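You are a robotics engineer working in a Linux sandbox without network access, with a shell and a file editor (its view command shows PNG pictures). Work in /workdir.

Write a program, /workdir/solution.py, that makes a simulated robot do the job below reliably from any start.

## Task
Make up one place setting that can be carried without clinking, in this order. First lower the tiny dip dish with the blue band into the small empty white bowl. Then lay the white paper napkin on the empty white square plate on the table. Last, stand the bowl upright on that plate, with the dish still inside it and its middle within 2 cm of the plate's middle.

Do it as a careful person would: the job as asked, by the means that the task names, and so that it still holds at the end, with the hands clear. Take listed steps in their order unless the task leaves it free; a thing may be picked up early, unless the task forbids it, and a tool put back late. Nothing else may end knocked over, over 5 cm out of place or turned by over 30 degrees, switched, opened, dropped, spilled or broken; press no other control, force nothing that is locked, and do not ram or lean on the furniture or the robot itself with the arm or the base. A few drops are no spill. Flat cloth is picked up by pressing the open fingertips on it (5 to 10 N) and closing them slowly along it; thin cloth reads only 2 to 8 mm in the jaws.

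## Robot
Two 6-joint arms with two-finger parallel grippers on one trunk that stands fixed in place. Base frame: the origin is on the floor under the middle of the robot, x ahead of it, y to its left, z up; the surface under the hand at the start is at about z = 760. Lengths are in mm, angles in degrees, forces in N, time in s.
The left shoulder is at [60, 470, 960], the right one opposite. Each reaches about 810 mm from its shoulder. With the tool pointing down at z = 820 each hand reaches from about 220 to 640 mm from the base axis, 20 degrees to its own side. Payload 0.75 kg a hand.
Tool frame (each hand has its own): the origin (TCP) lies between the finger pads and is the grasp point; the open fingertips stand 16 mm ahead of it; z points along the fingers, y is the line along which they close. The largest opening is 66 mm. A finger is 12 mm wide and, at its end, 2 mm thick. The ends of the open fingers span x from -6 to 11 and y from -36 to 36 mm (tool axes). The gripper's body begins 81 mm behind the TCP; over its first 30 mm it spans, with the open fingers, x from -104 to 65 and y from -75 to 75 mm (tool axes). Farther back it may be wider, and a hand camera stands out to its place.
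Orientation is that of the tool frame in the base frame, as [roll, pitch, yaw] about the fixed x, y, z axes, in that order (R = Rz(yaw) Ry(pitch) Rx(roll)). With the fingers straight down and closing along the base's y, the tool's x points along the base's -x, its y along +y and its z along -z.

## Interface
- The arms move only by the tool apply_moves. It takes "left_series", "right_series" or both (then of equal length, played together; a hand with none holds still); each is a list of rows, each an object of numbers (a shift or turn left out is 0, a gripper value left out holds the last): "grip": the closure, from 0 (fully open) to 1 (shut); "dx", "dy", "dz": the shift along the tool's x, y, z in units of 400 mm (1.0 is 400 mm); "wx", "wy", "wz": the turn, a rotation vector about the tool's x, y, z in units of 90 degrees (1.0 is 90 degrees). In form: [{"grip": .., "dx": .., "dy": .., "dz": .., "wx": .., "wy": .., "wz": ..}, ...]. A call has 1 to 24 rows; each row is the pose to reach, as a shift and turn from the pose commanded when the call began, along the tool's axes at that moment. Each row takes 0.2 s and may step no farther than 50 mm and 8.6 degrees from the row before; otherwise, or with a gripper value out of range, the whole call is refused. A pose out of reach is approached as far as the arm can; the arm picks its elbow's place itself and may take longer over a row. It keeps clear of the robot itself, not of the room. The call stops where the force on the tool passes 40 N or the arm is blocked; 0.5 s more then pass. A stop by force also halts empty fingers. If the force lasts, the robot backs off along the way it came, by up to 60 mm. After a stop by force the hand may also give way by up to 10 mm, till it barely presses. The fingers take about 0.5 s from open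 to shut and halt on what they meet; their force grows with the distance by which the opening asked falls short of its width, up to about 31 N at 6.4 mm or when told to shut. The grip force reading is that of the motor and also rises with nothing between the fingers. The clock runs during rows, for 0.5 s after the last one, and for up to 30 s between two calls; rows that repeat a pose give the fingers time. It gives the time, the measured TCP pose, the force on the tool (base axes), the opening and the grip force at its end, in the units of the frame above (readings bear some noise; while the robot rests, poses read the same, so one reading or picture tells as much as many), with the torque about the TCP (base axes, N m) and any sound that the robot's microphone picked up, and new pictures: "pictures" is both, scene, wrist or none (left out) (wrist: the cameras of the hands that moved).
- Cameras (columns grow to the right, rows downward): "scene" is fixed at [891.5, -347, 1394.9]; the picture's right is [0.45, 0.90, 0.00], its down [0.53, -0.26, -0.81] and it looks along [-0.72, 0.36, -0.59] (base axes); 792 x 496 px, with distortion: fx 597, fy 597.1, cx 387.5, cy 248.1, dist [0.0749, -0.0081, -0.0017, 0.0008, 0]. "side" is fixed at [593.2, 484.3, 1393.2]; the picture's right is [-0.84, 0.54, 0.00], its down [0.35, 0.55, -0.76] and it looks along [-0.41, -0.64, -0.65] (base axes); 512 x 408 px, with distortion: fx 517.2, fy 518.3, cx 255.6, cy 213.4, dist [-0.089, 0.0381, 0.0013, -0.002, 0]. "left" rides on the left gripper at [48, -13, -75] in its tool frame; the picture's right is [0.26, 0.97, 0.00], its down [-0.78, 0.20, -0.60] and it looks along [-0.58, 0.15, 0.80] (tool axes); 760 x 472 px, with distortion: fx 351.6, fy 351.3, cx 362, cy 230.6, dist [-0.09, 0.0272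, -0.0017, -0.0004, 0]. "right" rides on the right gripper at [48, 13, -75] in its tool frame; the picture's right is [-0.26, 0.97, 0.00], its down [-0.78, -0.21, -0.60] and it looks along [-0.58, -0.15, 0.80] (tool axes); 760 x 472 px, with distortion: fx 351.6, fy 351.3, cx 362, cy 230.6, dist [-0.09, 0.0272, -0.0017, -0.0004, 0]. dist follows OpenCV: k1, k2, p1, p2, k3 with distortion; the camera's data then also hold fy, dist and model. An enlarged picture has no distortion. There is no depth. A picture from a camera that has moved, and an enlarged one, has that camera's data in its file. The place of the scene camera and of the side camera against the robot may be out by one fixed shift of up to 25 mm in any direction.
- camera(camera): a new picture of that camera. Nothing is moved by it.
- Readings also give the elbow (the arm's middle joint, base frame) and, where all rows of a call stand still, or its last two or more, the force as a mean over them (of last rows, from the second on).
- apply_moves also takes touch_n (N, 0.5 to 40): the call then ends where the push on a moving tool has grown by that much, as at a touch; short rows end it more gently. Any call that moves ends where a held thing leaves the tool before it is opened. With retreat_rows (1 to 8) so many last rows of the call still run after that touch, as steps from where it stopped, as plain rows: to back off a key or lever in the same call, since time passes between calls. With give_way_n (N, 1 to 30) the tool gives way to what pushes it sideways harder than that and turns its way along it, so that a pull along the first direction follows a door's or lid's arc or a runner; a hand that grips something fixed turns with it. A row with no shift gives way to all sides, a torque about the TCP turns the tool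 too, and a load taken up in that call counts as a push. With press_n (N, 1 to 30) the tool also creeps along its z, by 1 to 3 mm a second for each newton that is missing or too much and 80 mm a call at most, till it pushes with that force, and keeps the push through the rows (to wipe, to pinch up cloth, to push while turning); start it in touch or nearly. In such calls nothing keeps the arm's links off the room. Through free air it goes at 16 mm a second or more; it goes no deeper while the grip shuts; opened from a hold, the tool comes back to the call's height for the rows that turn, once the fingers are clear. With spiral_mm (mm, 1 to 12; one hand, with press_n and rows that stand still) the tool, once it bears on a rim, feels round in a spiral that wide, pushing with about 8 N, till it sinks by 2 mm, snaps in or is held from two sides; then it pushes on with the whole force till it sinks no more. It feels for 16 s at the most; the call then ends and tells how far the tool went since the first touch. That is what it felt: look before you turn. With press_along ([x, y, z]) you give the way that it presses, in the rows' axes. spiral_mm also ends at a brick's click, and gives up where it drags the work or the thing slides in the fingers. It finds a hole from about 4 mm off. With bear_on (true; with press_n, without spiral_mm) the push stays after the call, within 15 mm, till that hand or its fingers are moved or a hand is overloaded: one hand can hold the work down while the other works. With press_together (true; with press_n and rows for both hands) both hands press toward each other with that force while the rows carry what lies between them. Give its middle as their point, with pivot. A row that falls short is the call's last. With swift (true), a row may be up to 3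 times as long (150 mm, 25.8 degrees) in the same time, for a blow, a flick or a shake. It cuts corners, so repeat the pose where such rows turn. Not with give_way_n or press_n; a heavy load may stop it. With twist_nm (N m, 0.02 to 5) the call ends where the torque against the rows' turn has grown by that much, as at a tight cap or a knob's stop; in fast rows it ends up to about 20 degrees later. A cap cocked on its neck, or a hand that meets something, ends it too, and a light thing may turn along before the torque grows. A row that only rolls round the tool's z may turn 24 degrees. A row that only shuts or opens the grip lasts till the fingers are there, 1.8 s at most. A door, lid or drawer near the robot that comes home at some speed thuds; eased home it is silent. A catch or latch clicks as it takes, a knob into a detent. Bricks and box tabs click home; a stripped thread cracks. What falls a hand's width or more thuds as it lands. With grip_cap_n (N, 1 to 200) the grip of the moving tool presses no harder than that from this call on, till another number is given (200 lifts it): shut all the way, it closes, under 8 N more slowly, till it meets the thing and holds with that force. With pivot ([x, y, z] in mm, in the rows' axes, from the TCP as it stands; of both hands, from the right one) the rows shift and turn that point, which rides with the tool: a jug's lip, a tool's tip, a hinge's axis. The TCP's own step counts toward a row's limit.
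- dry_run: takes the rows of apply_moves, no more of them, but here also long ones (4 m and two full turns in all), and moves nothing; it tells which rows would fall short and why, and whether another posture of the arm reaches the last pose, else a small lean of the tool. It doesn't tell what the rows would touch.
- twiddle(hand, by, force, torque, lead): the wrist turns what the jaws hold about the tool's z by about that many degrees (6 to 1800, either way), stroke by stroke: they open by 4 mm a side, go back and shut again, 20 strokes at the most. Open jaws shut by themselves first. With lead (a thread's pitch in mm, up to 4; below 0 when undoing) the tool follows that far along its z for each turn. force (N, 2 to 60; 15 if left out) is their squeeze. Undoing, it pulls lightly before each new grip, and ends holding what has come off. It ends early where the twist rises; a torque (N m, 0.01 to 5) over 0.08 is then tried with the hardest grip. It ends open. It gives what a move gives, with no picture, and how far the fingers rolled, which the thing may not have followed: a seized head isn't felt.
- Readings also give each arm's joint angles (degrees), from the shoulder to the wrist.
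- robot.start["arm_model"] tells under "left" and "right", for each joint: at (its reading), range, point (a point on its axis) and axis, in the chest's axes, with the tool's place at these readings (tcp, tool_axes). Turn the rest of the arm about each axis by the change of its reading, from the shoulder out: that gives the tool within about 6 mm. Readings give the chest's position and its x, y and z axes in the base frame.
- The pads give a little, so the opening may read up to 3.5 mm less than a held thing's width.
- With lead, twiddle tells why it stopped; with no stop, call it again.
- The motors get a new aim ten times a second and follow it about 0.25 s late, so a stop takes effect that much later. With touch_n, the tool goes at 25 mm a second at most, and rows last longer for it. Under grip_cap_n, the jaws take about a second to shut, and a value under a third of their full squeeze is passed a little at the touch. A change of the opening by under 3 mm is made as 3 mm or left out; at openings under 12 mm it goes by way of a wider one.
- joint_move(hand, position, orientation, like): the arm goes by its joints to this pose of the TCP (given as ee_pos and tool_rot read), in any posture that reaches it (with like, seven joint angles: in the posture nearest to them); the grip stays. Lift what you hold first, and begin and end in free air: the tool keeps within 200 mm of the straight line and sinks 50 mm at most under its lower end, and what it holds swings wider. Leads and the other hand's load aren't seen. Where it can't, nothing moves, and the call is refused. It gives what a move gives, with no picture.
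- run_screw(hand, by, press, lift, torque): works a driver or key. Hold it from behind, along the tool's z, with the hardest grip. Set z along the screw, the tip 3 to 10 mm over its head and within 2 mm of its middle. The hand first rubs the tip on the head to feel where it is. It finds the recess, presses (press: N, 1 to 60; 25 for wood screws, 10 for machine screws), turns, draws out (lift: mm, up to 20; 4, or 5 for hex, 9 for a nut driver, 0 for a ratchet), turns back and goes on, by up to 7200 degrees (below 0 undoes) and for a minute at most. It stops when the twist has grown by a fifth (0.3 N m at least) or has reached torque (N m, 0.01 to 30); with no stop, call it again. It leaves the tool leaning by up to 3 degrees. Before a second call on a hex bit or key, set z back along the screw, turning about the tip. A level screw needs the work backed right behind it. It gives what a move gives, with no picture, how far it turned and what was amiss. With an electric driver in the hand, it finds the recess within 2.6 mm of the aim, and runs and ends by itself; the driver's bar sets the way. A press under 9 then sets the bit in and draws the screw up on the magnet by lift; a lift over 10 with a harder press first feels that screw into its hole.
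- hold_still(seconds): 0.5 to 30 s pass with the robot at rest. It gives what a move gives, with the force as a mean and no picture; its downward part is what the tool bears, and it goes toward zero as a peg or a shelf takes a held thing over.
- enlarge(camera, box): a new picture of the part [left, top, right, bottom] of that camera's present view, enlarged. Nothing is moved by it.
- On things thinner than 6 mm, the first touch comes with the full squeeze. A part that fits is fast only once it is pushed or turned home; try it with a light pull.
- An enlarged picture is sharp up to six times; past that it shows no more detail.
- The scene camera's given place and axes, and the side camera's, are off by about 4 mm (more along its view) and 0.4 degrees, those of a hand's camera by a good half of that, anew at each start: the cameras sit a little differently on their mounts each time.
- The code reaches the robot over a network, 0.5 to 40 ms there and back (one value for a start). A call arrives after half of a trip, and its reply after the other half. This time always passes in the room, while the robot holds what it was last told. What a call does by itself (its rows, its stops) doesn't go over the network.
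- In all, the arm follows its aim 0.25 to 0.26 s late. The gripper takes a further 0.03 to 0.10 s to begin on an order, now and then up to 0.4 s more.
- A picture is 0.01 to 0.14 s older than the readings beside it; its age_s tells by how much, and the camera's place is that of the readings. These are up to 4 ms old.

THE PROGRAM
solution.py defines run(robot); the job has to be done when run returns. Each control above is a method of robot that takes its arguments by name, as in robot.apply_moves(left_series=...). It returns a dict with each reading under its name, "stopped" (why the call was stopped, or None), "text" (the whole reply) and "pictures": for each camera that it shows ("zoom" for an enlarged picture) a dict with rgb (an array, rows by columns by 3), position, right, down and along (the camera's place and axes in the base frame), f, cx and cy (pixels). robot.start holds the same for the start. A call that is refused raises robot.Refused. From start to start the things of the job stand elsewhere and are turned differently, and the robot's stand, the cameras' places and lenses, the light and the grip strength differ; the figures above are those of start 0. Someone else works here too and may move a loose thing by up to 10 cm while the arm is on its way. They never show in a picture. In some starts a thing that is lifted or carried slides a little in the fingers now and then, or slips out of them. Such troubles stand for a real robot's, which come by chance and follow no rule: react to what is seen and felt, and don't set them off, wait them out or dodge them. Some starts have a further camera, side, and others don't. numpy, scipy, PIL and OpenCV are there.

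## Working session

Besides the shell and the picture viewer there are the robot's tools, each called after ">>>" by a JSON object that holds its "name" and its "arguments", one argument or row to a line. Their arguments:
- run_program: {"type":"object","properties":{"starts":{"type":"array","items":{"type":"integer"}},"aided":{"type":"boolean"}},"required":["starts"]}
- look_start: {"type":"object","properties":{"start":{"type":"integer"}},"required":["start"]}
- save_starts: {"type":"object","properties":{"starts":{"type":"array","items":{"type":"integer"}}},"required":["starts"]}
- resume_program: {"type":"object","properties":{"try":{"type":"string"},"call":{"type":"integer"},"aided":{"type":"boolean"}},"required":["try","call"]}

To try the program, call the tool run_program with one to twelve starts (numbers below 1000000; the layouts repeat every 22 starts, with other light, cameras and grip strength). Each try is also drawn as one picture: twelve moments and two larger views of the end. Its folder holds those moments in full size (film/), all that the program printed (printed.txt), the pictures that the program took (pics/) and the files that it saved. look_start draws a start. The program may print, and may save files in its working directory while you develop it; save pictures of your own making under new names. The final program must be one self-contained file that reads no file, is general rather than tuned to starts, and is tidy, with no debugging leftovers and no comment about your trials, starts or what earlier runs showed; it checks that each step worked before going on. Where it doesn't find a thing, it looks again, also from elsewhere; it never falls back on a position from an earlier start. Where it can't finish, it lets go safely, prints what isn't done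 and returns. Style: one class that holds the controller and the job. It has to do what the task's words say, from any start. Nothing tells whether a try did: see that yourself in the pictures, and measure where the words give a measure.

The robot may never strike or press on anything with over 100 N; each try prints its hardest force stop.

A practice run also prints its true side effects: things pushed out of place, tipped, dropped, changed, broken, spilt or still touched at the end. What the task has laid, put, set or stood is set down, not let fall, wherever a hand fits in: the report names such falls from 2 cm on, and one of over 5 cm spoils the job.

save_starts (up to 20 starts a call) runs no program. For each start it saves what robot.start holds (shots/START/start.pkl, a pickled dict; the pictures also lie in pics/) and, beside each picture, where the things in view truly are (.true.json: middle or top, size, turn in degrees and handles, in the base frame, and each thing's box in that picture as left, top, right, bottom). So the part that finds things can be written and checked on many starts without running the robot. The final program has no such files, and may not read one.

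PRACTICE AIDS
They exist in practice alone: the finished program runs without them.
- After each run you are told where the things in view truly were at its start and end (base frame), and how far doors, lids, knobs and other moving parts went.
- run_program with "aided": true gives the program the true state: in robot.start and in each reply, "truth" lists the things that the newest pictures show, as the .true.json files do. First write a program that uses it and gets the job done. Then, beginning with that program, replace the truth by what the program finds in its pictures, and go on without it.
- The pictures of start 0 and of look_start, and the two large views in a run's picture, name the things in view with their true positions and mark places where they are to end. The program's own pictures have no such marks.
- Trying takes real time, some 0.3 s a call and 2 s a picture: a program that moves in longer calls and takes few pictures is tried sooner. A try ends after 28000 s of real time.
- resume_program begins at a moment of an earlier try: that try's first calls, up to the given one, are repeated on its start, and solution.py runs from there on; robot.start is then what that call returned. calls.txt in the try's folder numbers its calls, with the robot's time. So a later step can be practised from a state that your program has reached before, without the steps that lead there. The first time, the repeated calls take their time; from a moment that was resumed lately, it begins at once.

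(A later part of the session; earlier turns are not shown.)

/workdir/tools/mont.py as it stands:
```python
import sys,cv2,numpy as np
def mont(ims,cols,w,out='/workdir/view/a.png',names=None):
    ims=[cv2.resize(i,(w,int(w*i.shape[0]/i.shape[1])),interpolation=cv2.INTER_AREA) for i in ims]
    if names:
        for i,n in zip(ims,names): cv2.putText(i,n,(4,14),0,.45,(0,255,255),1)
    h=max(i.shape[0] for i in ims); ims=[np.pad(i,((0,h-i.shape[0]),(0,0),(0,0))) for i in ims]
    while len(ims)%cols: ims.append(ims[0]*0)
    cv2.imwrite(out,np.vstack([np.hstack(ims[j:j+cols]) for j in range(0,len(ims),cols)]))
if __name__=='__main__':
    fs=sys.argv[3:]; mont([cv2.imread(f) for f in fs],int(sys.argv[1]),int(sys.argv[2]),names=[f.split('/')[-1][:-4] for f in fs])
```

```bash
cd /workdir && cat src/job.py
```

```text
# Degrees by which the walls of the dish and the bowl lean outwards at the rim.
WALL = 13.5
PINCH_DEPTH = {"dish": 13.0, "bowl": 13.5}
PINCH_OPENING = 24.0
NAPKIN_OPENING = 32.0
NAPKIN_BITE = 5.0
# Height of a carried thing's foot over the table.
CARRY = 33.0
# How far from its shoulder a hand takes and puts things with ease.
TAKE_REACH = 690.0
PUT_REACH = 645.0
SURE = {"dish": 0.45, "bowl": 0.45, "plate": 0.45, "napkin": 0.35}
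ROUNDS = 16


class Setback(Exception):
    """A step has not gone as it should; lost names the things whose place is now in doubt."""

    def __init__(self, what, *lost):
        super().__init__(what)
        self.lost = lost


class PlaceSetting:
    """Puts the dish into the bowl, the napkin on the plate, and the bowl on the napkin."""

    def __init__(self, robot):
        self.robot = robot
        self.readings = robot.start
        self.fixed = [name for name in ("scene", "side") if name in robot.start["pictures"]]
        self.command = {hand: self.read_pose(hand) for hand in SHOULDER}
        self.skew = {hand: np.eye(3) for hand in SHOULDER}
        self.sag = {hand: np.array(SAG) for hand in SHOULDER}
        self.friction = {hand: np.array(FRICTION) for hand in SHOULDER}
        self.hand = "right"
        self.held = None
        self.place = {}
        self.stood = []
        self.ruled_out = {kind: [] for kind in HEIGHT}
        self.marks = {}
        self.napkin_moved = False
        self.done = [False, False, False]

    # ---- Moving the hand that is at work

    def read_pose(self, hand=None):
        hand = hand or self.hand
        axes = Rotation.from_euler("xyz", self.readings[hand + "_tool_rot"], degrees=True).as_matrix()
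        return np.array(self.readings[hand + "_ee_pos"], float), axes

    def pose(self):
        """The tool's pose, with the slant taken out that its camera has shown against level rims."""
        position, axes = self.read_pose()
        return position, self.skew[self.hand] @ axes

    def joints(self):
        return np.array(self.readings[self.hand + "_joint angles"], float)

    def opening(self):
        return self.readings[self.hand + "_grip_width"]

    def play(self, poses, openings=None, **options):
        """Plays commanded poses as rows. Returns whether a touch that was asked for ended them."""
        steps, last = [], self.command[self.hand]
        for index, pose in enumerate(poses):
            change = twist(last, pose)
            parts = int(max(np.linalg.norm(change[:3]) / 48, np.linalg.norm(change[3:]) / 8.4)) + 1
            steps += [(moved(last, change * (part + 1) / parts), index) for part in range(parts)]
            last = pose
        for first in range(0, len(steps), 24):
            origin, frame = self.command[self.hand]
            rows = []
            for (position, axes), index in steps[first:first + 24]:
                values = np.r_[frame.T @ (position - origin) / 400, turn_vector(frame.T @ axes) / 90]
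                rows.append(dict(zip(ROW_KEYS, map(float, values))))
                if openings is not None:
                    rows[-1]["grip"] = float(np.clip(1 - openings[index] / FULL_OPENING, 0, 1))
            self.readings = self.robot.apply_moves(**{self.hand + "_series": rows}, **options)
            stopped, short = self.readings["stopped"], "out of reach" in self.readings["text"]
            self.command[self.hand] = self.read_pose() if stopped or short or "press_n" in options else (position, axes)
            if stopped and "touch_n" in options and "held thing" not in stopped:
                return True
            if stopped or short:
                raise Setback(stopped or "a pose was out of reach")
        return False

    def follow(self, goals, opening=None, step=35.0, free=True):
        """Takes the tool through poses; the command leads each joint by what holds that joint back."""
        hand = self.hand
        model, joints, last = self.robot.start["arm_model"][hand], self.joints(), self.read_pose()
        before, commands = joints, []
        for position, axes in goals:
            for pose in path(hand, last, (position, self.skew[hand].T @ axes), step):
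                matrix = jacobian(model, joints)
                turns = joint_change(matrix, twist(last, pose))
                way = np.clip(turns / (0.2 * np.abs(turns).max() + 1e-3), -1, 1)
                lead = matrix @ (self.sag[hand] + self.friction[hand] * way)
                commands += [moved(pose, lead)] if commands else [moved(last, lead), moved(pose, lead)]
                joints, last = joints + turns, pose
        self.play(commands, None if opening is None else [opening] * len(commands))
        if free:
            lag = joint_change(jacobian(model, self.joints()), twist(self.read_pose(), self.command[hand]))
            error = np.clip(lag - self.sag[hand] - self.friction[hand] * way, -0.6, 0.6)
            error *= (np.abs(way) > 0.7) & (np.abs(self.joints() - before) > 0.4)
            self.sag[hand] += 0.35 * error
            self.friction[hand] = np.clip(self.friction[hand] + 0.25 * error * way, 0, 1.5)

    def move(self, position, axes=None, **options):
        self.follow([(position, self.pose()[1] if axes is None else axes)], **options)

    def travel(self, position, axes, opening):
        """Takes the empty hand to a pose, on a way above all that stands on the table."""
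        here, frame = self.pose()
        if here[2] < TABLE + 105 and apart(here, position) > 5:
            self.move(within_reach(self.hand, np.r_[here[:2], TABLE + 120], frame), step=20)
        self.move(within_reach(self.hand, position, axes), axes, opening=opening)

    def touch_down(self, position, axes, beyond):
        """Lowers the tool till it bears. Returns how far above the position that was, or None."""
        self.move(position + UP * 9, axes, step=4, free=False)
        origin, frame = self.command[self.hand]
        poses = [(origin - UP * depth, frame) for depth in np.arange(1.5, 13 + beyond, 1.5)]
        return self.pose()[0][2] - position[2] if self.play(poses, touch_n=4) else None

    def grip(self, *openings, **options):
        """Works the fingers with the command at the tool itself, which then stays put whatever they do."""
        self.play([self.read_pose()] * len(openings), openings, **options)

    def park(self):
        position = SHOULDER[self.hand] * [1, 0.96, 1] + [220, 0, 60]
        if np.linalg.norm(self.pose()[0] - position) > 40:
            self.travel(position, tool_axes(self.hand, np.array([1.0, 0, 0]), 0), FULL_OPENING)

    def use(self, hand):
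        if hand != self.hand:
            self.park()
            self.hand = hand

    # ---- Seeing

    def picture(self, name=None):
        """A picture from a fixed camera, or from the hand at work without its fingers."""
        cam = prepare(self.robot.camera(camera=name or self.hand)["pictures"][name or self.hand])
        if name:
            return cam
        position, skew = self.pose()[0], self.skew[self.hand]
        cam.update({key: skew @ cam[key] for key in ("right", "down", "along")},
                   position=position + skew @ (cam["position"] - position))
        return hide(cam, finger_solids(*self.pose(), self.opening()))

    def likeliest(self, cams, kind):
        """The place on which pictures agree best for a thing, or None."""
        near = self.place.get(kind)
        areas = [((480, y), 400) for y in (-400, 400)] if near is None else [(near[:2], 220)]
        seen = [[thing for middle, reach in areas
                 for thing in spot(cam, kind, np.r_[middle, TABLE + HEIGHT[kind]], reach, near is None, 1.5, (0.97, 1.03))
                 if thing["belief"] > 0.15 and min(apart(thing["middle"], s) for s in SHOULDER.values()) < 820
                 and all(apart(thing["middle"], wrong) > 60 for wrong in self.ruled_out[kind])] for cam in cams]
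        best, place = 0.3, None
        for thing in sum(seen, []):
            alike = [[other for other in things if apart(other["middle"], thing["middle"]) < 50] for things in seen]
            alike = [max(things, key=lambda other: other["belief"]) for things in alike if things]
            weights = np.array([other["belief"] for other in alike])
            if weights.sum() > best:
                best, place = weights.sum(), np.average([other["middle"] for other in alike], 0, weights ** 2)
        return None if place is None else np.r_[place[:2], TABLE + HEIGHT[kind]]

    def survey(self, *kinds):
        """Finds things roughly: with the fixed cameras, and failing that with the hands' from high up."""
        missing = list(kinds)
        views = [None] + [(hand, bearing) for hand in ("right", "left") for bearing in (35, 0, 65, -35)]
        for view in views:
            if view is None:
                cams = [self.picture(name) for name in self.fixed]
            else:
                self.use(view[0])
                heading = turn(UP * -CAMERA_SIDE[self.hand] * view[1]) @ [1, 0, 0]
                self.travel(SHOULDER[self.hand] + heading * 400 + UP * 90, tool_axes(self.hand, heading, 10), FULL_OPENING)
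                cams = [self.picture()]
            for kind in list(missing):
                place = self.likeliest(cams, kind)
                if place is not None:
                    self.place[kind] = place
                    missing.remove(kind)
            if not missing:
                return
        for kind in missing:
            self.place.pop(kind, None)
            self.ruled_out[kind] = []
        raise Setback("found no " + " and no ".join(missing))

    def sight(self, kind, reach):
        """The thing as the hand's camera shows it within reach of its last place, or None."""
        cam = self.picture()
        things = spot(cam, kind, self.place[kind], reach, kind == "napkin", 0.5 if kind == "napkin" else 4.0)
        if not things or things[0]["belief"] < SURE[kind]:
            return None
        thing = dict(things[0], cam=cam, fix=np.eye(3))
        if kind != "napkin" and lean_of(thing["axes"]) < 8:
            fix, position = swing(thing["axes"][:, 2], UP), self.pose()[0]
            self.skew[self.hand] = fix @ self.skew[self.hand]
            cam = {key: value for key, value in cam.items() if key != "edges"}
            cam.update({key: fix @ cam[key] for key in ("right", "down", "along")},
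                       position=position + fix @ (cam["position"] - position))
            thing.update(middle=position + fix @ (thing["middle"] - position), axes=fix @ thing["axes"], cam=cam)
        self.place[kind] = thing["middle"]
        return thing

    def find(self, kind):
        """Looks at a thing from above till it lies well in view."""
        higher = 0.0
        for _ in range(5):
            guess = self.place[kind]
            heading = unit(level(guess - SHOULDER[self.hand]))
            if kind in RINGS:
                axes = tool_axes(self.hand, heading, self.pinch_tilt(kind, guess))
                position = guess - heading * RADIUS[kind] + UP * 90
            else:
                axes = tool_axes(self.hand, heading, 0)
                position = guess - axes @ ([-45, 0, 180] if kind == "plate" else [-20, 0, 115])
            self.travel(position + UP * higher, axes, FULL_OPENING)
            thing = self.sight(kind, 140)
            if thing is None and higher:
                break
            if thing and not higher and apart(thing["middle"], guess) < 45:
                self.stood.append(thing["middle"])
                return thing
            higher = 0.0 if thing else 110.0
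        self.ruled_out[kind].append(self.place[kind])
        raise Setback(f"the {kind} is not where it was thought to be", kind)

    def mark(self, kind):
        """Notes where the fixed cameras show a thing, whose place the hand has just seen."""
        self.marks = {}
        for name in self.fixed:
            things = spot(self.picture(name), kind, self.place[kind], 60, False, 1.0, (0.97, 1.03))
            if things and things[0]["belief"] > 0.45:
                self.marks[name] = things[0]["middle"]

    def has_moved(self, kind):
        """Whether the fixed cameras show the marked thing elsewhere; its place then follows."""
        for name, middle in self.marks.items():
            cam = self.picture(name)
            things = spot(cam, kind, middle, 130, False, 1.0, (1.0,))
            if things and things[0]["belief"] > 0.35:
                shift = level(onto_level(cam, project(cam, things[0]["middle"]), middle[2])[0] - middle)
                if np.linalg.norm(shift) < 7:
                    return False
                self.place[kind] = self.place[kind] + shift
                self.marks = {other: place + shift for other, place in self.marks.items()}
                return True
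        return False

    def look_at_held(self):
        """Measures how the dish or the bowl sits in the fingers. Returns the picture without it."""
        cam, (position, axes), kind = self.picture(), self.pose(), self.held["kind"]
        side, radius = CAMERA_SIDE[self.hand], RADIUS[kind] - 1.5
        upright = axes @ turn([side * WALL, 0, 0]) @ np.diag([1.0, -1.0, -1.0])
        rims = [position + axes @ [x, 0, z] for x in (-6, 6) for z in (0, 6, 12)]
        fits = [fit(cam, kind, rim - side * radius * upright[:, 1], upright, (8, 2, 6), (3, 8), span=4) for rim in rims]
        thing = max(fits, key=lambda f: f["score"])
        if thing["score"] < 0.4:
            raise Setback(f"the {kind} does not show in the fingers")
        self.held.update(middle=axes.T @ (thing["middle"] - position), upright=axes.T @ thing["axes"][:, 2],
                         depth=self.rim_in_fingers(thing)[1])
        return hide(cam, [vessel_solid(thing)])

    def rim_in_fingers(self, vessel):
        """How far a rim lies to one side of the middle between the fingers, and how deep behind their tips."""
        position, axes = self.pose()
        rim = (vessel["middle"] + np.mean(outline(vessel["kind"], 360)[0], 0) @ vessel["axes"].T - position) @ axes
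        nearest = rim[np.argmin(np.linalg.norm(rim[:, :2], axis=1))]
        return np.linalg.norm(nearest[:2]), FINGERTIP - nearest[2]

    # ---- Choosing hands and places

    def distance(self, hand, kind):
        return apart(self.place[kind], SHOULDER[hand])

    def strain(self, hand, thing, goal):
        """By how much taking a thing to another would overstretch an arm."""
        return max(self.distance(hand, thing) - TAKE_REACH, self.distance(hand, goal) - PUT_REACH)

    def pinch_tilt(self, kind, place):
        """The fingers lean as the wall does, and more where the arm's length asks for it."""
        excess = apart(place, SHOULDER[self.hand]) - RADIUS[kind] - (WRIST_REACH - 12)
        return max(WALL, float(np.degrees(np.arcsin(np.clip(excess / WRIST_TO_TCP, 0, 0.7)))))

    def room(self, point, *but):
        """The distance from a point to the nearest of the things."""
        return min(apart(point, place) - RADIUS[kind] for kind, place in self.place.items() if kind not in but)
< truncated lines 294-314 >
...f thing == "bowl" else thing
            partner = min(SHOULDER, key=lambda hand: self.distance(hand, other))
            if self.distance(partner, "bowl") > (TAKE_REACH if thing == "bowl" else PUT_REACH):
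                self.use(min(SHOULDER, key=lambda hand: self.distance(hand, "bowl")))
                self.take(self.find("bowl"))
                self.set_aside({self.hand, partner})
                return False
            best = partner
        self.use(best)
        return True

    # ---- Handling the dish and the bowl

    def pinch_pose(self, vessel, dish):
        """The pose for a pinch on a rim, on a side with room for the fingers."""
        kind, middle = vessel["kind"], vessel["middle"]
        outwards = unit(level(middle - SHOULDER[self.hand]))
        upright, options = swing(UP, vessel["axes"][:, 2]), []
        for aside in (0, 20, -20, 40, -40, 65, -65, 90, -90):
            heading = turn(UP * aside) @ outwards
            axes = upright @ tool_axes(self.hand, heading, self.pinch_tilt(kind, middle))
            rim = middle - upright @ heading * (RADIUS[kind] - 2.5)
            cost = abs(aside) / 10 + apart(rim, within_reach(self.hand, rim, axes))
            depth = PINCH_DEPTH[kind]
            if kind == "dish":
                cost += max(0, 22 - self.room(rim - heading * 18, "dish", "napkin"))
            if dish:
                free = rim[2] - (dish["middle"] - swing(UP, dish["axes"][:, 2]) @ heading * RADIUS["dish"])[2] - 1
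                depth = float(np.clip(free, 10, depth))
                cost += 2 * max(0, PINCH_DEPTH[kind] - free)
            options.append((cost, rim - axes[:, 2] * (FINGERTIP - depth), axes, depth))
        return min(options, key=lambda option: option[0])[1:]

    def take(self, vessel):
        """Pinches the rim of the dish or the bowl that the hand is looking at, and lifts it a little."""
        kind = vessel["kind"]
        dish = dish_inside(vessel["cam"], vessel) if kind == "bowl" else None
        position, axes, depth = self.pinch_pose(vessel, dish)
        for _ in range(4):
            self.move(position - axes[:, 2] * (depth + 17), axes, opening=PINCH_OPENING, step=15)
            closer = self.sight(kind, 70)
            if closer is None:
                raise Setback(f"the {kind} is gone from under the fingers")
            shift, vessel = closer["middle"] - vessel["middle"], closer
            position = position + shift
            if np.linalg.norm(level(shift)) < 9:
                break
        else:
            raise Setback(f"the {kind} does not keep its place")
        self.follow([(position - axes[:, 2] * (depth + 7), axes), (position, axes)], step=5)
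        for _ in range(3):
            there = fit(self.picture(), kind, vessel["middle"], vessel["axes"], 5, 1.0)
            aside, reached = self.rim_in_fingers(there)
            if there["score"] < 0.4 or aside > 8:
                raise Setback(f"the {kind}'s rim is not between the fingers")
            if -2.5 < depth - reached < 1.5:
                break
            self.move(self.pose()[0] + axes[:, 2] * np.clip(depth - reached, -6, 6), axes, step=3, free=False)
        self.grip(18, 12, 8, 4, 0, 0, 0, 0, 0)
        if self.opening() < 0.8:
            raise Setback(f"the fingers shut on no {kind}")
        self.held = {"kind": kind, "middle": self.pose()[1].T @ (vessel["middle"] - self.pose()[0]),
                     "upright": self.pose()[1].T @ vessel["axes"][:, 2]}
        rise = max(TABLE + CARRY + HEIGHT[kind] - vessel["middle"][2], 20)
        self.move(within_reach(self.hand, self.pose()[0] + UP * rise, axes), step=8)
        self.check_hold()

    def check_hold(self):
        cam = self.look_at_held()
        if self.held["depth"] < 5 or self.opening() < 0.8:
            raise Setback(f"the {self.held['kind']} hangs by too little of its rim")
        return cam

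    def held_place(self):
        position, axes = self.pose()
        return position + axes @ self.held["middle"]

    def holding(self, middle, lean=0.0):
        """The tool's pose that brings the held rim's middle to a place, with its far side lower by lean."""
        heading = unit(level(middle - SHOULDER[self.hand]))
        axes = tool_axes(self.hand, heading, WALL)
        axes = swing(axes @ self.held["upright"], unit(UP + heading * np.tan(np.radians(lean)))) @ axes
        return middle - axes @ self.held["middle"], axes

    def carry(self, *middles, lean=0.0, step=22.0):
        poses = [self.holding(middle, lean) for middle in middles]
        self.follow([(within_reach(self.hand, position, axes), axes) for position, axes in poses], step=step)

    def release(self, *openings):
        """Opens the fingers and draws them out along the wall that they held."""
        self.place[self.held["kind"]] = self.held_place()
        self.held = None
        self.grip(*openings)
        position, axes = self.pose()
        self.move(position - axes[:, 2] * 34, step=5, free=False)

    def set_aside(self, hands):
        """Sets what is held down on a free part of the table."""
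        kind = self.held["kind"]
        here = self.held_place()
        place = self.free_spot(kind, here, hands)
        if kind == "napkin":
            self.spread(place, unit(level(place - SHOULDER[self.hand])))
            return
        height = max(here[2], place[2] + CARRY + 35 * (self.room(here, kind, "plate", "napkin") < RADIUS[kind] and kind == "dish"))
        self.carry(np.r_[here[:2], height], np.r_[place[:2], height])
        self.touch_down(*self.holding(place), 25)
        self.release(8, 12, 16, 16)

    # ---- Handling the napkin

    def take_napkin(self, napkin):
        """Pinches an edge of the napkin between a finger on it and a finger beside it, and lifts it."""
        outwards = unit(level(napkin["middle"] - SHOULDER[self.hand]))
        sides = [turn(UP * quarter) @ unit(level(napkin["axes"][:, 0])) for quarter in (0, 90, 180, 270)]
        heading = max(sides, key=lambda way: 20 * way @ outwards + min(
            self.room(napkin["middle"] - way * (NAPKIN_HALF + 15), "napkin"), 15) * 2)
        axes = tool_axes(self.hand, heading, 0)
        for _ in range(4):
            edge = napkin["middle"] - heading * (NAPKIN_HALF - NAPKIN_BITE)
            self.move(edge + UP * (FINGERTIP + 38), axes, opening=NAPKIN_OPENING, step=15)
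            closer = fit(self.picture(), "napkin", napkin["middle"], napkin["axes"], (8, 8, 3), 0.5, span=6)
            if closer["score"] < 0.4:
                raise Setback("the napkin is gone from under the fingers")
            shift, napkin = closer["middle"] - napkin["middle"], closer
            if np.linalg.norm(shift) < 6:
                break
        tips = edge + shift + UP * FINGERTIP
        self.move(tips + UP * 26, axes, step=8)
        if self.touch_down(tips + UP * 4, axes, 22) is None:
            raise Setback("the fingers met nothing under the napkin")
        self.napkin_moved = True
        self.grip(*[NAPKIN_OPENING] * 6, *np.linspace(NAPKIN_OPENING, 0, 12), 0, 0, 0, 0, press_n=6)
        self.grip(0, 0)
        if self.opening() < 0.4:
            raise Setback("the fingers shut on no napkin")
        self.held = {"kind": "napkin", "middle": axes.T @ heading * (NAPKIN_HALF - NAPKIN_BITE)}
        self.move(self.pose()[0] + UP * 130 + heading * 20, step=10)
        if self.opening() < 0.4:
            raise Setback("the napkin stayed behind")

    def spread(self, middle, heading, watched=None):
        """Draws the hanging napkin down and back so that it comes to lie about middle, and lets it go."""
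        axes = tool_axes(self.hand, heading, 0)
        tips = middle - heading * (NAPKIN_HALF + 2) + UP * FINGERTIP
        self.move(tips + UP * 125 + heading * 65, axes, step=18)
        if watched and self.has_moved(watched):
            return False
        self.move(tips + UP * 22, axes, step=8)
        if watched and self.has_moved(watched):
            self.move(tips + UP * 125 + heading * 30, axes, step=12)
            return False
        self.touch_down(tips + UP * 3, axes, 22)
        self.place["napkin"], self.held = middle, None
        self.grip(0, 0, 0, *np.linspace(0, NAPKIN_OPENING + 4, 12), *[NAPKIN_OPENING + 4] * 2, press_n=4)
        self.move(self.pose()[0] + UP * 60, step=8, free=False)
        return True

    # ---- The job. Each step first looks whether it is done, so a second call checks the first.

    def nest_dish(self):
        if not self.hand_for("dish", "bowl"):
            return False
        bowl = self.find("bowl")
        if dish_inside(bowl["cam"], bowl):
            return True
        if self.strain(self.hand, "dish", "bowl") > 15 and not self.hand_for("dish", "bowl"):
            return False
        self.mark("bowl")
        self.take(self.find("dish"))
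        for _ in range(4):
            self.has_moved("bowl")
            if self.distance(self.hand, "bowl") > PUT_REACH + 20:
                raise Setback("the bowl is out of reach")
            if self.lower_dish():
                return False
        raise Setback("the dish does not get into the bowl", "bowl")

    def lower_dish(self):
        """Carries the dish low up to the bowl, over its rim and down. Returns whether it was let go there."""
        lean, bowl, here = 10.0, self.place["bowl"], self.held_place()
        way, gap = unit(level(bowl - here)), RADIUS["bowl"] + RADIUS["dish"] + 25
        if apart(here, bowl) > gap + 20 and here[2] < bowl[2] + 20:
            self.carry(np.r_[(bowl - way * gap)[:2], here[2]], lean=lean / 2)
            self.check_hold()
            if self.has_moved("bowl"):
                return False
        over = bowl + UP * (HEIGHT["dish"] + 15)
        self.carry(np.r_[self.held_place()[:2], over[2]], over, lean=lean)
        for height, slack in ((15, 25), (0, 5)):
            cam = self.look_at_held()
            guesses = [bowl] + [middle for middle, _ in candidates(cam, "bowl", bowl, slack, (0.97, 1.03), 2)]
            seen = max((fit(cam, "bowl", guess, np.eye(3), (8, 8, 3), 1.0) for guess in guesses),
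                       key=lambda thing: thing["score"])
            if seen["hits"].mean() < max(0.5 * seen["shown"], 0.1):
                self.carry(np.r_[self.held_place()[:2], over[2]], lean=lean)
                return False
            self.place["bowl"] = bowl = seen["middle"]
            # Leaning, the dish rests its far side on its seat while the outer finger stays clear of the bowl.
            seat = bowl + unit(level(bowl - SHOULDER[self.hand])) * 4 - UP * 10.5
            if height:
                self.carry(seat + UP * 45, seat + UP * height, lean=lean, step=6)
        position, axes = self.holding(seat, lean)
        self.move(position, axes, step=3, free=False)
        if self.pose()[0][2] > position[2] + 2:
            self.move(position, axes, step=3, free=False)
        self.release(6, 6, 10, 10, 10)
        return True

    def lay_napkin(self):
        self.hand_for("napkin", "plate")
        plate = self.find("plate")
        if self.napkin_moved:
            middle, size = paper_on(plate["cam"], plate)
            if size > 0.5 and apart(middle, plate["middle"]) < 35:
                return True
        self.mark("plate")
        self.take_napkin(self.find("napkin"))
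        self.has_moved("plate")
        outwards = unit(level(self.place["plate"] - SHOULDER[self.hand]))
        heading = max((turn(UP * quarter) @ plate["axes"][:, 0] for quarter in (0, 90, 180, 270)),
                      key=lambda way: way @ outwards)
        for _ in range(4):
            if self.spread(self.place["plate"] - UP * PLATE_DEPTH, unit(level(heading)), "plate"):
                return False
        raise Setback("the plate does not keep its place", "plate")

    def stand_bowl(self):
        if not self.hand_for("bowl", "plate"):
            return False
        plate = self.find("plate")
        self.mark("plate")
        bowl = self.find("bowl")
        if not dish_inside(bowl["cam"], bowl):
            self.done[0] = False
            raise Setback("the dish does not show in the bowl", "dish")
        if not self.has_moved("plate") and apart(bowl["middle"], plate["middle"]) < 12 and lean_of(bowl["axes"]) < 8:
            return True
        self.take(bowl)
        for _ in range(4):
            self.has_moved("plate")
            if self.distance(self.hand, "plate") > PUT_REACH + 30:
                raise Setback("the plate is out of reach")
            rim = self.place["plate"] + UP * (HEIGHT["bowl"] - PLATE_DEPTH + 1)
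            self.carry(np.r_[self.held_place()[:2], rim[2] + 27], rim + UP * 27)
            self.look_at_held()
            if self.has_moved("plate"):
                continue
            early = self.touch_down(*self.holding(rim), 12)
            if early is not None and not self.has_moved("plate"):
                self.release(8, 11, 14, 14)
                return False
            self.carry(self.held_place() + UP * 27, step=8)
        raise Setback("the bowl does not come to stand on the plate", "plate")

    def recover(self, setback):
        """Frees the hand without letting anything fall, and notes what has to be looked for again."""
        lost = set(setback.lost)
        if self.held and self.opening() > 0.4:
            self.set_aside({self.hand})
        elif self.held:
            kind = self.held["kind"]
            self.place[kind], self.held = np.r_[self.held_place()[:2], TABLE + HEIGHT[kind]], None
        if self.pose()[0][2] < TABLE + 105:
            self.grip(*[max(self.opening(), 14)] * 3)
            self.move(self.pose()[0] - self.pose()[1][:, 2] * 35, step=8, free=False)
        return lost

    def run(self):
        steps = ((self.nest_dish, "the dish is not in the bowl"), (self.lay_napkin, "the napkin is not on the plate"),
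                 (self.stand_bowl, "the bowl does not stand in the middle of the plate"))
        setback, lost = None, set()
        for _ in range(ROUNDS):
            try:
                if setback:
                    lost |= self.recover(setback)
                    setback = None
                if all(self.done):
                    break
                lost |= set(HEIGHT) - set(self.place)
                if lost:
                    self.park_both()
                    self.survey(*lost)
                    lost = set()
                index = self.done.index(False)
                self.done[index] = steps[index][0]()
            except Setback as trouble:
                print("Setback:", trouble)
                setback = trouble
        self.park_both()
        for done, (_, lack) in zip(self.done, steps):
            if not done:
                print("Not done:", lack)

    def park_both(self):
        self.use("left" if self.hand == "right" else "right")
        self.park()


def run(robot):
    PlaceSetting(robot).run()
```

```bash
cd /workdir && sed -n 290,318p src/job.py; ls runs | tail -5; ls runs/014_start14 | head -100 | tr '\n' ' '; tools/lg runs/014_start14/log.txt | cut -c1-150 | head -150
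```

```text
    def room(self, point, *but):
        """The distance from a point to the nearest of the things."""
        return min(apart(point, place) - RADIUS[kind] for kind, place in self.place.items() if kind not in but)

    def free_spot(self, kind, near, hands):
        """A place for a thing on the clear part of the table between the others, in easy reach of the hands."""
        known = self.stood + list(self.place.values())
        clear = cv2.convexHull(np.array(known, np.float32)[:, :2].copy())
        but = (kind, "dish") if kind == "bowl" and self.done[0] else (kind,)

        def cost(point):
            outside = -cv2.pointPolygonTest(clear, tuple(map(float, point[:2])), True)
            stretch = max(apart(point, SHOULDER[hand]) for hand in hands) - (PUT_REACH - 25)
            crowding = RADIUS[kind] + 30 - self.room(point, *but)
            return apart(point, near) + 10 * max(outside, 0) + 8 * max(stretch, 0) + 15 * max(crowding, 0)

        offsets = np.arange(-220, 221, 10)
        return min((np.array([near[0] + x, near[1] + y, TABLE + HEIGHT[kind]]) for x in offsets for y in offsets), key=cost)

    def hand_for(self, thing, goal):
        """Takes up the hand that reaches both. Where none does, moves the bowl nearer and returns False."""
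        best = min(SHOULDER, key=lambda hand: self.strain(hand, thing, goal))
        if self.strain(best, thing, goal) > 0 and "bowl" in (thing, goal):
            other = goal if thing == "bowl" else thing
            partner = min(SHOULDER, key=lambda hand: self.distance(hand, other))
            if self.distance(partner, "bowl") > (TAKE_REACH if thing == "bowl" else PUT_REACH):
                self.use(min(SHOULDER, key=lambda hand: self.distance(hand, "bowl")))
                self.take(self.find("bowl"))
012_start9
013_start11
013_start14
014_start0
014_start14
01_scene_dish.jpg 01_scene_dish.pkl 02_side_dish.jpg 02_side_dish.pkl 03_scene_bowl.jpg 03_scene_bowl.pkl 04_side_bowl.jpg 04_side_bowl.pkl 05_scene_plate.jpg 05_scene_plate.pkl 06_side_plate.jpg 06_side_plate.pkl 07_scene_napkin.jpg 07_scene_napkin.pkl 08_side_napkin.jpg 08_side_napkin.pkl 09_r_bowl.jpg 09_r_bowl.pkl 100_r_bowl.jpg 100_r_bowl.pkl 101_scene_bowl.jpg 101_scene_bowl.pkl 102_side_bowl.jpg 102_side_bowl.pkl 103_r_bowl.jpg 103_r_bowl.pkl 104_r_bowl.jpg 104_r_bowl.pkl 105_r_bowl.jpg 105_r_bowl.pkl 106_r_bowl.jpg 106_r_bowl.pkl 107_l_bowl.jpg 107_l_bowl.pkl 108_r_bowl.jpg 108_r_bowl.pkl 109_r_bowl.jpg 109_r_bowl.pkl 10_r_dish.jpg 10_r_dish.pkl 110_scene_bowl.jpg 110_scene_bowl.pkl 111_side_bowl.jpg 111_side_bowl.pkl 112_r_bowl.jpg 112_r_bowl.pkl 113_r_bowl.jpg 113_r_bowl.pkl 114_r_bowl.jpg 114_r_bowl.pkl 115_l_bowl.jpg 115_l_bowl.pkl 116_l_bowl.jpg 116_l_bowl.pkl 117_l_bowl.jpg 117_l_bowl.pkl 118_scene_bowl.jpg 118_scene_bowl.pkl 119_side_bowl.jpg 119_side_bowl.pkl 11_scene_bowl.jpg 11_scene_bowl.pkl 120_r_bowl.jpg 120_r_bowl.pkl 121_r_bowl.jpg 121_r_bowl.pkl 122_r_bowl.jpg 122_r_bowl.pkl 123_r_bowl.jpg 123_r_bowl.pkl 124_r_bowl.jpg 124_r_bowl.pkl 125_scene_bowl.jpg 125_scene_bowl.pkl 126_side_bowl.jpg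 126_side_bowl.pkl 127_r_bowl.jpg 127_r_bowl.pkl 128_r_bowl.jpg 128_r_bowl.pkl 129_r_bowl.jpg 129_r_bowl.pkl 12_side_bowl.jpg 12_side_bowl.pkl 130_r_bowl.jpg 130_r_bowl.pkl 131_l_bowl.jpg 131_l_bowl.pkl 132_l_bowl.jpg 132_l_bowl.pkl 133_l_bowl.jpg 133_l_bowl.pkl 13_r_dish.jpg 13_r_dish.pkl 14_r_dish.jpg 14_r_dish.pkl 15_r_dish.jpg 15_r_dish.pkl 16_r_dish.jpg 16_r_dish.pkl [2 t8] left survey dish bowl plate napkin
 01_scene_dish b0.80 s0.87 v1.00 [652.7 -151. 807.9] lean 0.4 T:dish [661 -161 775] tilt 0
 02_side_dish b0.89 s0.93 v1.00 [658.2 -143.7 812. ] lean 0.5 T:dish [661 -161 775] tilt 0
 03_scene_bowl b0.68 s0.84 v1.00 [385.5 26.8 807.5] lean 0.8 T:bowl [406 1 788] tilt 0
 04_side_bowl b0.78 s0.88 v1.00 [404.8 13.4 826.3] lean 0.2 T:bowl [406 1 788] tilt 0
 05_scene_plate b0.91 s0.95 v1.00 [405.6 -199.6 788.2] lean 0.1 T:plate [415 -214 770] tilt 0
 06_side_plate b0.90 s0.95 v1.00 [411.4 -201.9 786.3] lean 0.3 T:plate [415 -214 770] tilt 0
 07_scene_napkin b0.76 s0.76 v1.00 [386.4 -426.5 782.8] lean 0.3 T:[390 -440 761] top 764.0 open 1.0
 08_side_napkin b0.62 s0.62 v1.00 [392.5 -414.7 783.6] lean 0.2 T:[390 -440 761] top 764.0 open 1.0
 {'dish': array([655.8, -147. , 790. ]), 'bowl': array([396.4, 19.3, 817. ]), 'plate': array([408.4, -200.7, 780. ]), 'napkin': array([388.9, -421.8, 
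[4 t8] left nest_dish 
 09_r_bowl b0.88 s0.88 v0.71 [404.2 1. 818.9] lean 2.4 T:bowl [406 1 788] tilt 0
 10_r_dish b0.00 s0.13 v0.79 [400.5 -5.3 806.7] lean 19.1 T:dish [661 -161 775] tilt 0
 11_scene_bowl b0.78 s0.78 v1.00 [399.6 10.8 829.8] lean 0.1 T:bowl [406 1 788] tilt 0
 12_side_bowl b0.90 s0.90 v1.00 [405.6 14.1 828.2] lean 0.1 T:bowl [406 1 788] tilt 0
 13_r_dish b0.95 s0.95 v0.73 [662.8 -164.9 795.2] lean 2.1 T:dish [661 -161 775] tilt 0
[10 t21] right take dish
 14_r_dish b0.97 s0.97 v0.59 [604.7 -189.7 794.6] lean 0.2 T:dish [600 -187 775] tilt 0
 15_r_dish b0.90 s0.90 v0.72 [602.6 -193.4 796.1] lean 0.9 T:dish [600 -187 775] tilt 0
 16_r_dish b0.00 s0.90 v0.73 [602.6 -192.8 795.1] lean 0.3 T:dish [600 -187 775] tilt 0
 rim_in_fingers [8.3 9.2] w 24.1
[16 t27] right recover the dish's rim is not between the fingers
[18 t30] right nest_dish 
 17_r_bowl b0.82 s0.82 v0.99 [407.9 -3.3 819.3] lean 0.3 T:bowl [406 1 788] tilt 0
 18_r_dish b0.00 s0.19 v1.00 [405.9 -11.2 804. ] lean 9.2 T:dish [600 -187 775] tilt 0
 19_scene_bowl b0.86 s0.86 v1.00 [384.8 28. 806.6] lean 0.3 T:bowl [406 1 788] tilt 0
 20_side_bowl b0.89 s0.89 v1.00 [405.6 14. 828.1] lean 0.1 T:bowl [406 1 788] tilt 0
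 21_r_dish b0.92 s0.92 v1.00 [602.9 -190.8 794.3] lean 2.0 T:dish [600 -187 775] tilt 0
[25 t36] right take dish
 22_r_dish b0.89 s0.89 v0.72 [603.1 -192.9 795.3] lean 1.7 T:dish [600 -187 775] tilt 0
 23_r_dish b0.00 s0.89 v0.68 [602.3 -192.2 795.1] lean 0.2 T:dish [600 -187 775] tilt 0
 rim_in_fingers [1.9 12.5] w 24.1
 24_r_dish b0.00 s0.89 v0.54 [606.9 -198.7 818.5] lean 4.1 T:dish [604 -193 797] tilt 4
 rim_in_fingers [0.4 14.3] w 3.2
 held [5.7 -39.4 12.4] [6.3 -26.6 -96.2] gf 25.5
 25_scene_bowl b0.85 s0.85 v1.00 [386.7 25.6 810.5] lean 0.2 T:bowl [406 1 788] tilt 0
[33 t46] right lower_dish 
 26_r_dish b0.00 s0.96 v0.54 [494.2 -91. 812.7] lean 5.4 T:dish [492 -87 792] tilt 5
 rim_in_fingers [0.5 13.8] w 3.2
 held [5.7 -39.3 13. ] [6.6 -26.7 -96.1] gf 25.6
 27_scene_bowl b0.27 s0.27 v1.00 [474.5 -55.3 813. ] lean 0.2 T:bowl [406 1 788] tilt 0
 28_side_bowl b0.89 s0.89 v1.00 [403.9 12.8 824.4] lean 0.1 T:bowl [406 1 788] tilt 0
 29_r_dish b0.00 s0.93 v0.54 [408.8 -5.1 862.3] lean 10.2 T:dish [407 -3 843] tilt 9
 rim_in_fingers [0.6 14.1] w 3.2
 held [5.5 -39.1 12.7] [6.2 -26.9 -96.1] gf 26.2
 30_r_bowl b0.00 s0.60 v0.31 [406.6 -2.4 820.1] lean 0.1 T:bowl [406 1 788] tilt 0
 31_r_dish b0.00 s0.96 v0.54 [410.7 0.5 822.5] lean 10.2 T:dish [408 2 803] tilt 9
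 rim_in_fingers [0.4 14.3] w 3.2
 held [5.6 -39.3 12.6] [6.4 -27.1 -96. ] gf 25.4
 32_r_bowl b0.00 s0.85 v0.49 [407.6 -2.1 818.8] lean 0.5 T:bowl [406 1 788] tilt 0
[43 t57] right release 
[45 t60] right nest_dish 
 33_r_bowl b0.72 s0.72 v0.92 [409.5 0. 816.9] lean 1.9 T:bowl [408 2 788] tilt 0
 34_r_dish b0.00 s0.89 v1.00 [408.1 -0.9 807.1] lean 13.3 T:dish [407 -2 789] tilt 13
[48 t63] right lay_napkin 
 35_r_plate b0.90 s0.90 v0.66 [412.7 -210.3 783.5] lean 1.1 T:plate [415 -214 770] tilt 0
 36_scene_plate b0.92 s0.92 v1.00 [405.8 -199.8 788.6] lean 0.1 T:plate [415 -214 770] tilt 0
 37_side_plate b0.95 s0.95 v1.00 [411.6 -201.7 786.8] lean 0.2 T:plate [415 -214 770] tilt 0
 38_r_napkin b0.39 s0.77 v0.70 [391. -442.3 766.6] lean 0.0 T:[390 -440 761] top 764.0 open 1.0
[54 t69] right take_napkin napkin
 39_r_napkin b0.00 s0.70 v0.67 [388.6 -442.7 766.7] lean 0.0 T:[390 -440 761] top 764.0 open 1.0
 touch_down 7.332702238796401 w 31.7
 napkin w 1.4
 40_scene_plate b0.96 s0.96 v1.00 [404.7 -198.9 786.5] lean 0.2 T:plate [415 -214 770] tilt 0
[63 t85] right 
 41_scene_plate b0.83 s0.83 v1.00 [404.7 -199. 786.6] lean 0.2 T:plate [415 -214 770] tilt 0
 42_scene_plate b0.80 s0.80 v1.00 [404.7 -199. 786.8] lean 0.2 T:plate [415 -214 770] tilt 0
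 touch_down -4.461661852829479 w 1.4
[71 t103] right lay_napkin 
 paper [10.9 2.3 -10.3] size 0.90 T:[417 -212 771] top 787.0 open 0.94 T:plate [406 -214 770] tilt 0
 43_r_plate b0.88 s0.88 v0.71 [406.3 -212.8 782.9] lean 0.3 T:plate [406 -214 770] tilt 0
[74 t106] right stand_bowl 
 44_r_plate b0.88 s0.88 v0.71 [406.3 -213.5 782.4] lean 0.0 T:plate [406 -214 770] tilt 0
 45_scene_plate b0.90 s0.90 v1.00 [396.3 -199.8 788.1] lean 0.0 T:plate [406 -214 770] tilt 0
 46_side_plate b0.96 s0.96 v1.00 [402.1 -202.3 786.2] lean 0.2 T:plate [406 -214 770] tilt 0
 47_r_bowl b0.83 s0.83 v0.81 [408.9 -2. 818.6] lean 0.5 T:bowl [408 2 788] tilt 0
 48_r_dish b0.00 s0.85 v1.00 [409.7 -3.7 806.8] lean 14.3 T:dish [407 -2 789] tilt 13
 49_scene_plate b0.96 s0.96 v1.00 [395.3 -198.9 786.1] lean 0.2 T:plate [406 -214 770] tilt 0
[81 t111] right take bowl
 50_r_dish b0.00 s0.85 v1.00 [409.7 -3.7 806.8] lean 14.3 T:dish [407 -2 789] tilt 13
 51_r_bowl b0.61 s0.61 v0.73 [404.5 -7.3 820.1] lean 2.9 T:bowl [408 2 788] tilt 0
 52_r_bowl b0.00 s0.60 v0.68 [406.1 -6.9 822.8] lean 0.3 T:bowl [408 2 788] tilt 0
 rim_in_fingers [0.3 9.2] w 23.8
 53_r_bowl b0.00 s0.69 v0.55 [398.9 -16. 830.4] lean 3.0 T:bowl [398 -9 799] tilt 5
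 rim_in_fingers [0.8 10.2] w 3.6
 held [6.5 -51.7 16.1] [7.3 -19.3 -97.9] gf 26.7
 54_scene_plate b0.96 s0.96 v1.00 [395.3 -199. 786.1] lean 0.2 T:plate [406 -214 770] tilt 0
 55_r_bowl b0.00 s0.86 v0.56 [405.7 -212.5 858.1] lean 0.7 T:bowl [401 -208 825] tilt 4
 rim_in_fingers [0.8 11.9] w 3.6
 held [7.2 -51.4 15.4] [6.5 -21.1 -97.5] gf 26.7
 56_scene_plate b0.80 s0.80 v1.00 [395.5 -199.2 786.9] lean 0.3 T:plate [406 -214 770] tilt 0
 touch_down -0.7616781222653799 w 3.6
 57_scene_plate b0.87 s0.87 v1.00 [395.6 -199.3 786.9] lean 0.2 T:plate [406 -214 770] tilt 0
[95 t132] right release 
[97 t136] right stand_bowl 
 58_r_plate b0.89 s0.89 v0.71 [416.8 -215.7 781.3] lean 3.0 T:plate [406 -214 770] tilt 0
 59_scene_plate b0.91 s0.91 v1.00 [396.7 -200. 788.8] lean 0.0 T:plate [406 -214 770] tilt 0
 60_side_plate b0.95 s0.95 v1.00 [402.3 -202. 786.7] lean 0.3 T:plate [406 -214 770] tilt 0
 61_r_bowl b0.62 s0.62 v0.90 [405.2 -206.3 801.4] lean 4.3 T:bowl [401 -205 797] tilt 0
 62_r_dish b0.00 s0.71 v1.00 [410.5 -204. 813.3] lean 6.3 T:dish [401 -206 795] tilt 2
 63_scene_plate b0.95 s0.95 v1.00 [395.5 -199.1 786.7] lean 0.2 T:plate [406 -214 770] tilt 0
[104 t140] right take bowl
 64_r_dish b0.00 s0.71 v1.00 [410.5 -204. 813.3] lean 6.3 T:dish [401 -206 795] tilt 2
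 65_r_bowl b0.69 s0.69 v0.74 [414.1 -186.7 792.7] lean 2.9 T:bowl [401 -205 797] tilt 0
 66_r_bowl b0.36 s0.36 v0.74 [410.5 -173.5 787.6] lean 1.6 T:bowl [405 -191 803] tilt 21
[108 t144] right recover the bowl is gone from under the fingers
[110 t148] right stand_bowl 
 67_r_plate b0.70 s0.70 v0.76 [412.1 -199.4 781. ] lean 5.1 T:plate [406 -214 770] tilt 0
 68_scene_plate b0.86 s0.86 v1.00 [396.4 -199.8 788.1] lean 0.1 T:plate [406 -214 770] tilt 0
 69_side_plate b0.95 s0.95 v1.00 [402.3 -202.1 786.4] lean 0.2 T:plate [406 -214 770] tilt 0
 70_r_bowl b0.88 s0.88 v0.88 [439. -169.7 771.6] lean 2.0 T:bowl [421 -187 797] tilt 1
 71_r_dish b0.00 s0.46 v1.00 [434.9 -170.7 757.2] lean 4.9 T:dish [421 -188 795] tilt 1
 72_scene_plate b0.87 s0.87 v1.00 [395.6 -199.3 786.6] lean 0.2 T:plate [406 -214 770] tilt 0
[117 t152] right take bowl
 73_r_dish b0.00 s0.46 v1.00 [434.9 -170.7 757.2] lean 4.9 T:dish [421 -188 795] tilt 1
 74_r_bowl b0.22 s0.28 v0.67 [430.8 -173.8 784.2] lean 1.2 T:bowl [416 -189 801] tilt 13
[119 t154] right recover the bowl is gone from under the fingers
[121 t158] right stand_bowl 
 75_r_plate b0.65 s0.65 v0.72 [407.3 -209.6 781.5] lean 3.2 T:plate [406 -214 770] tilt 0
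 76_scene_plate b0.86 s0.86 v1.00 [396.4 -199.9 788.2] lean 0.0 T:plate [406 -214 770] tilt 0
 77_side_plate b0.95 s0.95 v1.00 [402.4 -201.9 786.7] lean 0.2 T:plate [406 -214 770] tilt 0
 78_r_bowl b0.84 s0.84 v0.94 [412.8 -176.7 778.1] lean 5.1 T:bowl [410 -190 797] tilt 0
 79_r_dish b0.00 s0.32 v1.00 [415. -181.6 767. ] lean 12.3 T:dish [409 -190 795] tilt 3
[128 t163] right recover the dish does not show in the bowl
[129 t166] left survey dish
 80_scene_dish b0.81 s0.81 v1.00 [397.7 -172.5 815.9] lean 0.0 T:dish [409 -190 795] tilt 3
 81_side_dish b0.70 s0.79 v1.00 [401.3 -182.2 809.1] lean 0.3 T:dish [409 -190 795] tilt 3
 {'dish': array([399.3, -176.7, 790. ]), 'bowl': array([419.4, -172.8, 780.7]), 'plate': array([401.5, -217.3, 780.8]), 'napkin': array([415. , -213. 
[131 t166] left nest_dish 
 82_r_bowl b0.85 s0.85 v0.89 [423.6 -171.2 779.8] lean 0.6 T:bowl [410 -190 797] tilt 0
 83_r_dish b0.00 s0.36 v1.00 [419.2 -179.3 767.1] lean 7.7 T:dish [409 -190 795] tilt 3
 84_scene_bowl b0.76 s0.76 v1.00 [362.8 -144.3 757.9] lean 0.2 T:bowl [410 -190 797] tilt 0
 85_side_bowl b0.65 s0.65 v1.00 [372.9 -212.1 755.6] lean 0.2 T:bowl [410 -190 797] tilt 0
 86_r_dish b0.97 s0.97 v0.74 [414.9 -193.4 818.3] lean 1.0 T:dish [409 -190 795] tilt 3
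[137 t170] right take dish
 87_r_dish b0.92 s0.92 v0.78 [405.9 -193.1 813.4] lean 1.2 T:dish [409 -190 795] tilt 3
 88_r_dish b0.00 s0.39 v0.69 [406.1 -195.4 804.3] lean 0.2 T:dish [414 -194 804] tilt 35
 rim_in_fingers [0.8 4.1] w 24.1
[141 t178] right recover the dish's rim is not between the fingers
[143 t181] right nest_dish 
 89_r_bowl b0.89 s0.89 v0.67 [429.5 -195.3 779.9] lean 1.5 T:bowl [416 -206 797] tilt 0
 90_r_dish b0.00 s0.35 v0.70 [424.8 -195.3 767. ] lean 9.7 T:dish [416 -206 795] tilt 0
 91_scene_bowl b0.76 s0.76 v1.00 [369.7 -161. 755.1] lean 0.2 T:bowl [416 -206 797] tilt 0
 92_side_bowl b0.60 s0.60 v1.00 [398.5 -209. 802.4] lean 0.1 T:bowl [416 -206 797] tilt 0
 93_r_dish b0.98 s0.98 v0.72 [421.1 -207.9 817.3] lean 1.5 T:dish [416 -206 795] tilt 0
[150 t187] right take dish
 94_r_dish b0.90 s0.90 v0.77 [421.4 -202.3 813.9] lean 2.4 T:dish [416 -206 795] tilt 0
 95_r_dish b0.00 s0.35 v0.69 [421.5 -203.5 811. ] lean 0.0 T:dish [412 -197 803] tilt 34
 rim_in_fingers [1.8 10.8] w 23.8
[156 t203] right recover the dish's rim is not between the fingers
```

```bash
cd /workdir && tools/lg runs/014_start0/log.txt | cut -c1-130 | awk '/take bowl/{f=1} f' | grep -v -e scene_ -e side_ | head -40; grep -n "" runs/014_start0/calls.txt | sed -n 84,92p | cut -c1-260
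```

```text
[67 t100] right take bowl
 43_r_dish b0.00 s0.83 v1.00 [365.7 111.8 799.8] lean 5.6 T:dish [362 111 787] tilt 5
 44_r_bowl b0.84 s0.84 v0.72 [365. 112.9 810.2] lean 0.1 T:bowl [363 110 788] tilt 0
 45_r_bowl b0.00 s0.82 v0.67 [365.1 113.1 811.5] lean 0.2 T:bowl [363 110 788] tilt 0
 rim_in_fingers [1.3 17.6] w 24.1
 46_r_bowl b0.00 s0.80 v0.64 [364.8 112.3 810.9] lean 0.3 T:bowl [363 109 788] tilt 0
 rim_in_fingers [2.4 19.6] w 24.5
 47_r_bowl b0.00 s0.81 v0.60 [364.9 109.9 811.4] lean 0.2 T:bowl [364 106 788] tilt 0
 rim_in_fingers [2.9 22.4] w 24.5
 48_r_bowl b0.00 s0.53 v0.49 [365. 98.5 817.8] lean 1.9 T:bowl [373 90 809] tilt 4
 rim_in_fingers [1.3 11.9] w 3.2
 held [-3.1 -50.3 12. ] [-0.3 -15.6 -98.8] gf 11.9
 50_r_bowl b0.00 s0.66 v0.51 [335.8 -169.2 853.7] lean 2.4 T:bowl [338 -183 846] tilt 3
 rim_in_fingers [0.8 6.2] w 3.2
 held [-3.2 -52.8 16.1] [-1.7 -12.4 -99.2] gf 11.8
 touch_down nan w 3.2
 53_r_bowl b0.00 s0.67 v0.49 [330.5 -175.7 855. ] lean 2.4 T:bowl [334 -187 844] tilt 5
 rim_in_fingers [1.3 11.6] w 3.2
 held [-3.1 -50.4 12.3] [-0.8 -15.5 -98.8] gf 12.0
 touch_down nan w 3.2
 56_r_bowl b0.00 s0.64 v0.50 [333.7 -171.7 851.5] lean 1.1 T:bowl [337 -185 842] tilt 4
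 rim_in_fingers [0.2 8.9] w 3.2
 held [-3.1 -51.6 14.3] [-1.3 -14. -99. ] gf 11.8
 touch_down nan w 3.2
 59_r_bowl b0.00 s0.57 v0.50 [333.8 -174. 856.9] lean 1.1 T:bowl [337 -186 846] tilt 4
 rim_in_fingers [1.3 11.7] w 3.2
 held [-2.9 -50.4 12.5] [-0.1 -15.9 -98.7] gf 11.9
 touch_down nan w 3.2
[107 t154] right recover the bowl does not come to stand on the plate
[107 t154] right set_aside 
 touch_down -10.197341828694675 w 2.9
[110 t163] right release 
[115 t172] left survey plate
 {'dish': array([361.9, 104.6, 805.2]), 'plate': array([343.9, -183.7, 780. ]), 'napkin': array([339.6, -160.7, 765.5]), 'bowl': a
[117 t172] left stand_bowl 
 63_r_plate b0.87 s0.87 v0.73 [335.6 -181.8 776.7] lean 2.3 T:plate [336 -171 770] tilt 0
 66_r_bowl b0.85 s0.85 v0.75 [473. -47.1 815.3] lean 1.1 T:bowl [471 -50 788] tilt 0
 67_r_dish b0.00 s0.97 v0.82 [472.6 -49.5 802. ] lean 15.9 T:dish [475 -49 789] tilt 14
[124 t178] right take bowl
 69_r_dish b0.00 s0.97 v0.82 [472.6 -49.5 802. ] lean 15.9 T:dish [475 -49 789] tilt 14
84:84 123.3 s apply_moves
85:85 127.0 s apply_moves
86:86 128.5 s apply_moves
87:87 128.5 s camera
88:88 129.8 s apply_moves
89:89 129.8 s camera
90:90 130.0 s camera
91:91 131.9 s apply_moves
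92:92 135.6 s apply_moves
```

```bash
cd /workdir && python3 tools/mont.py 2 700 runs/014_start14/{52_r_bowl,55_r_bowl,58_r_plate,61_r_bowl}.jpg
```

```text
(no output)
```

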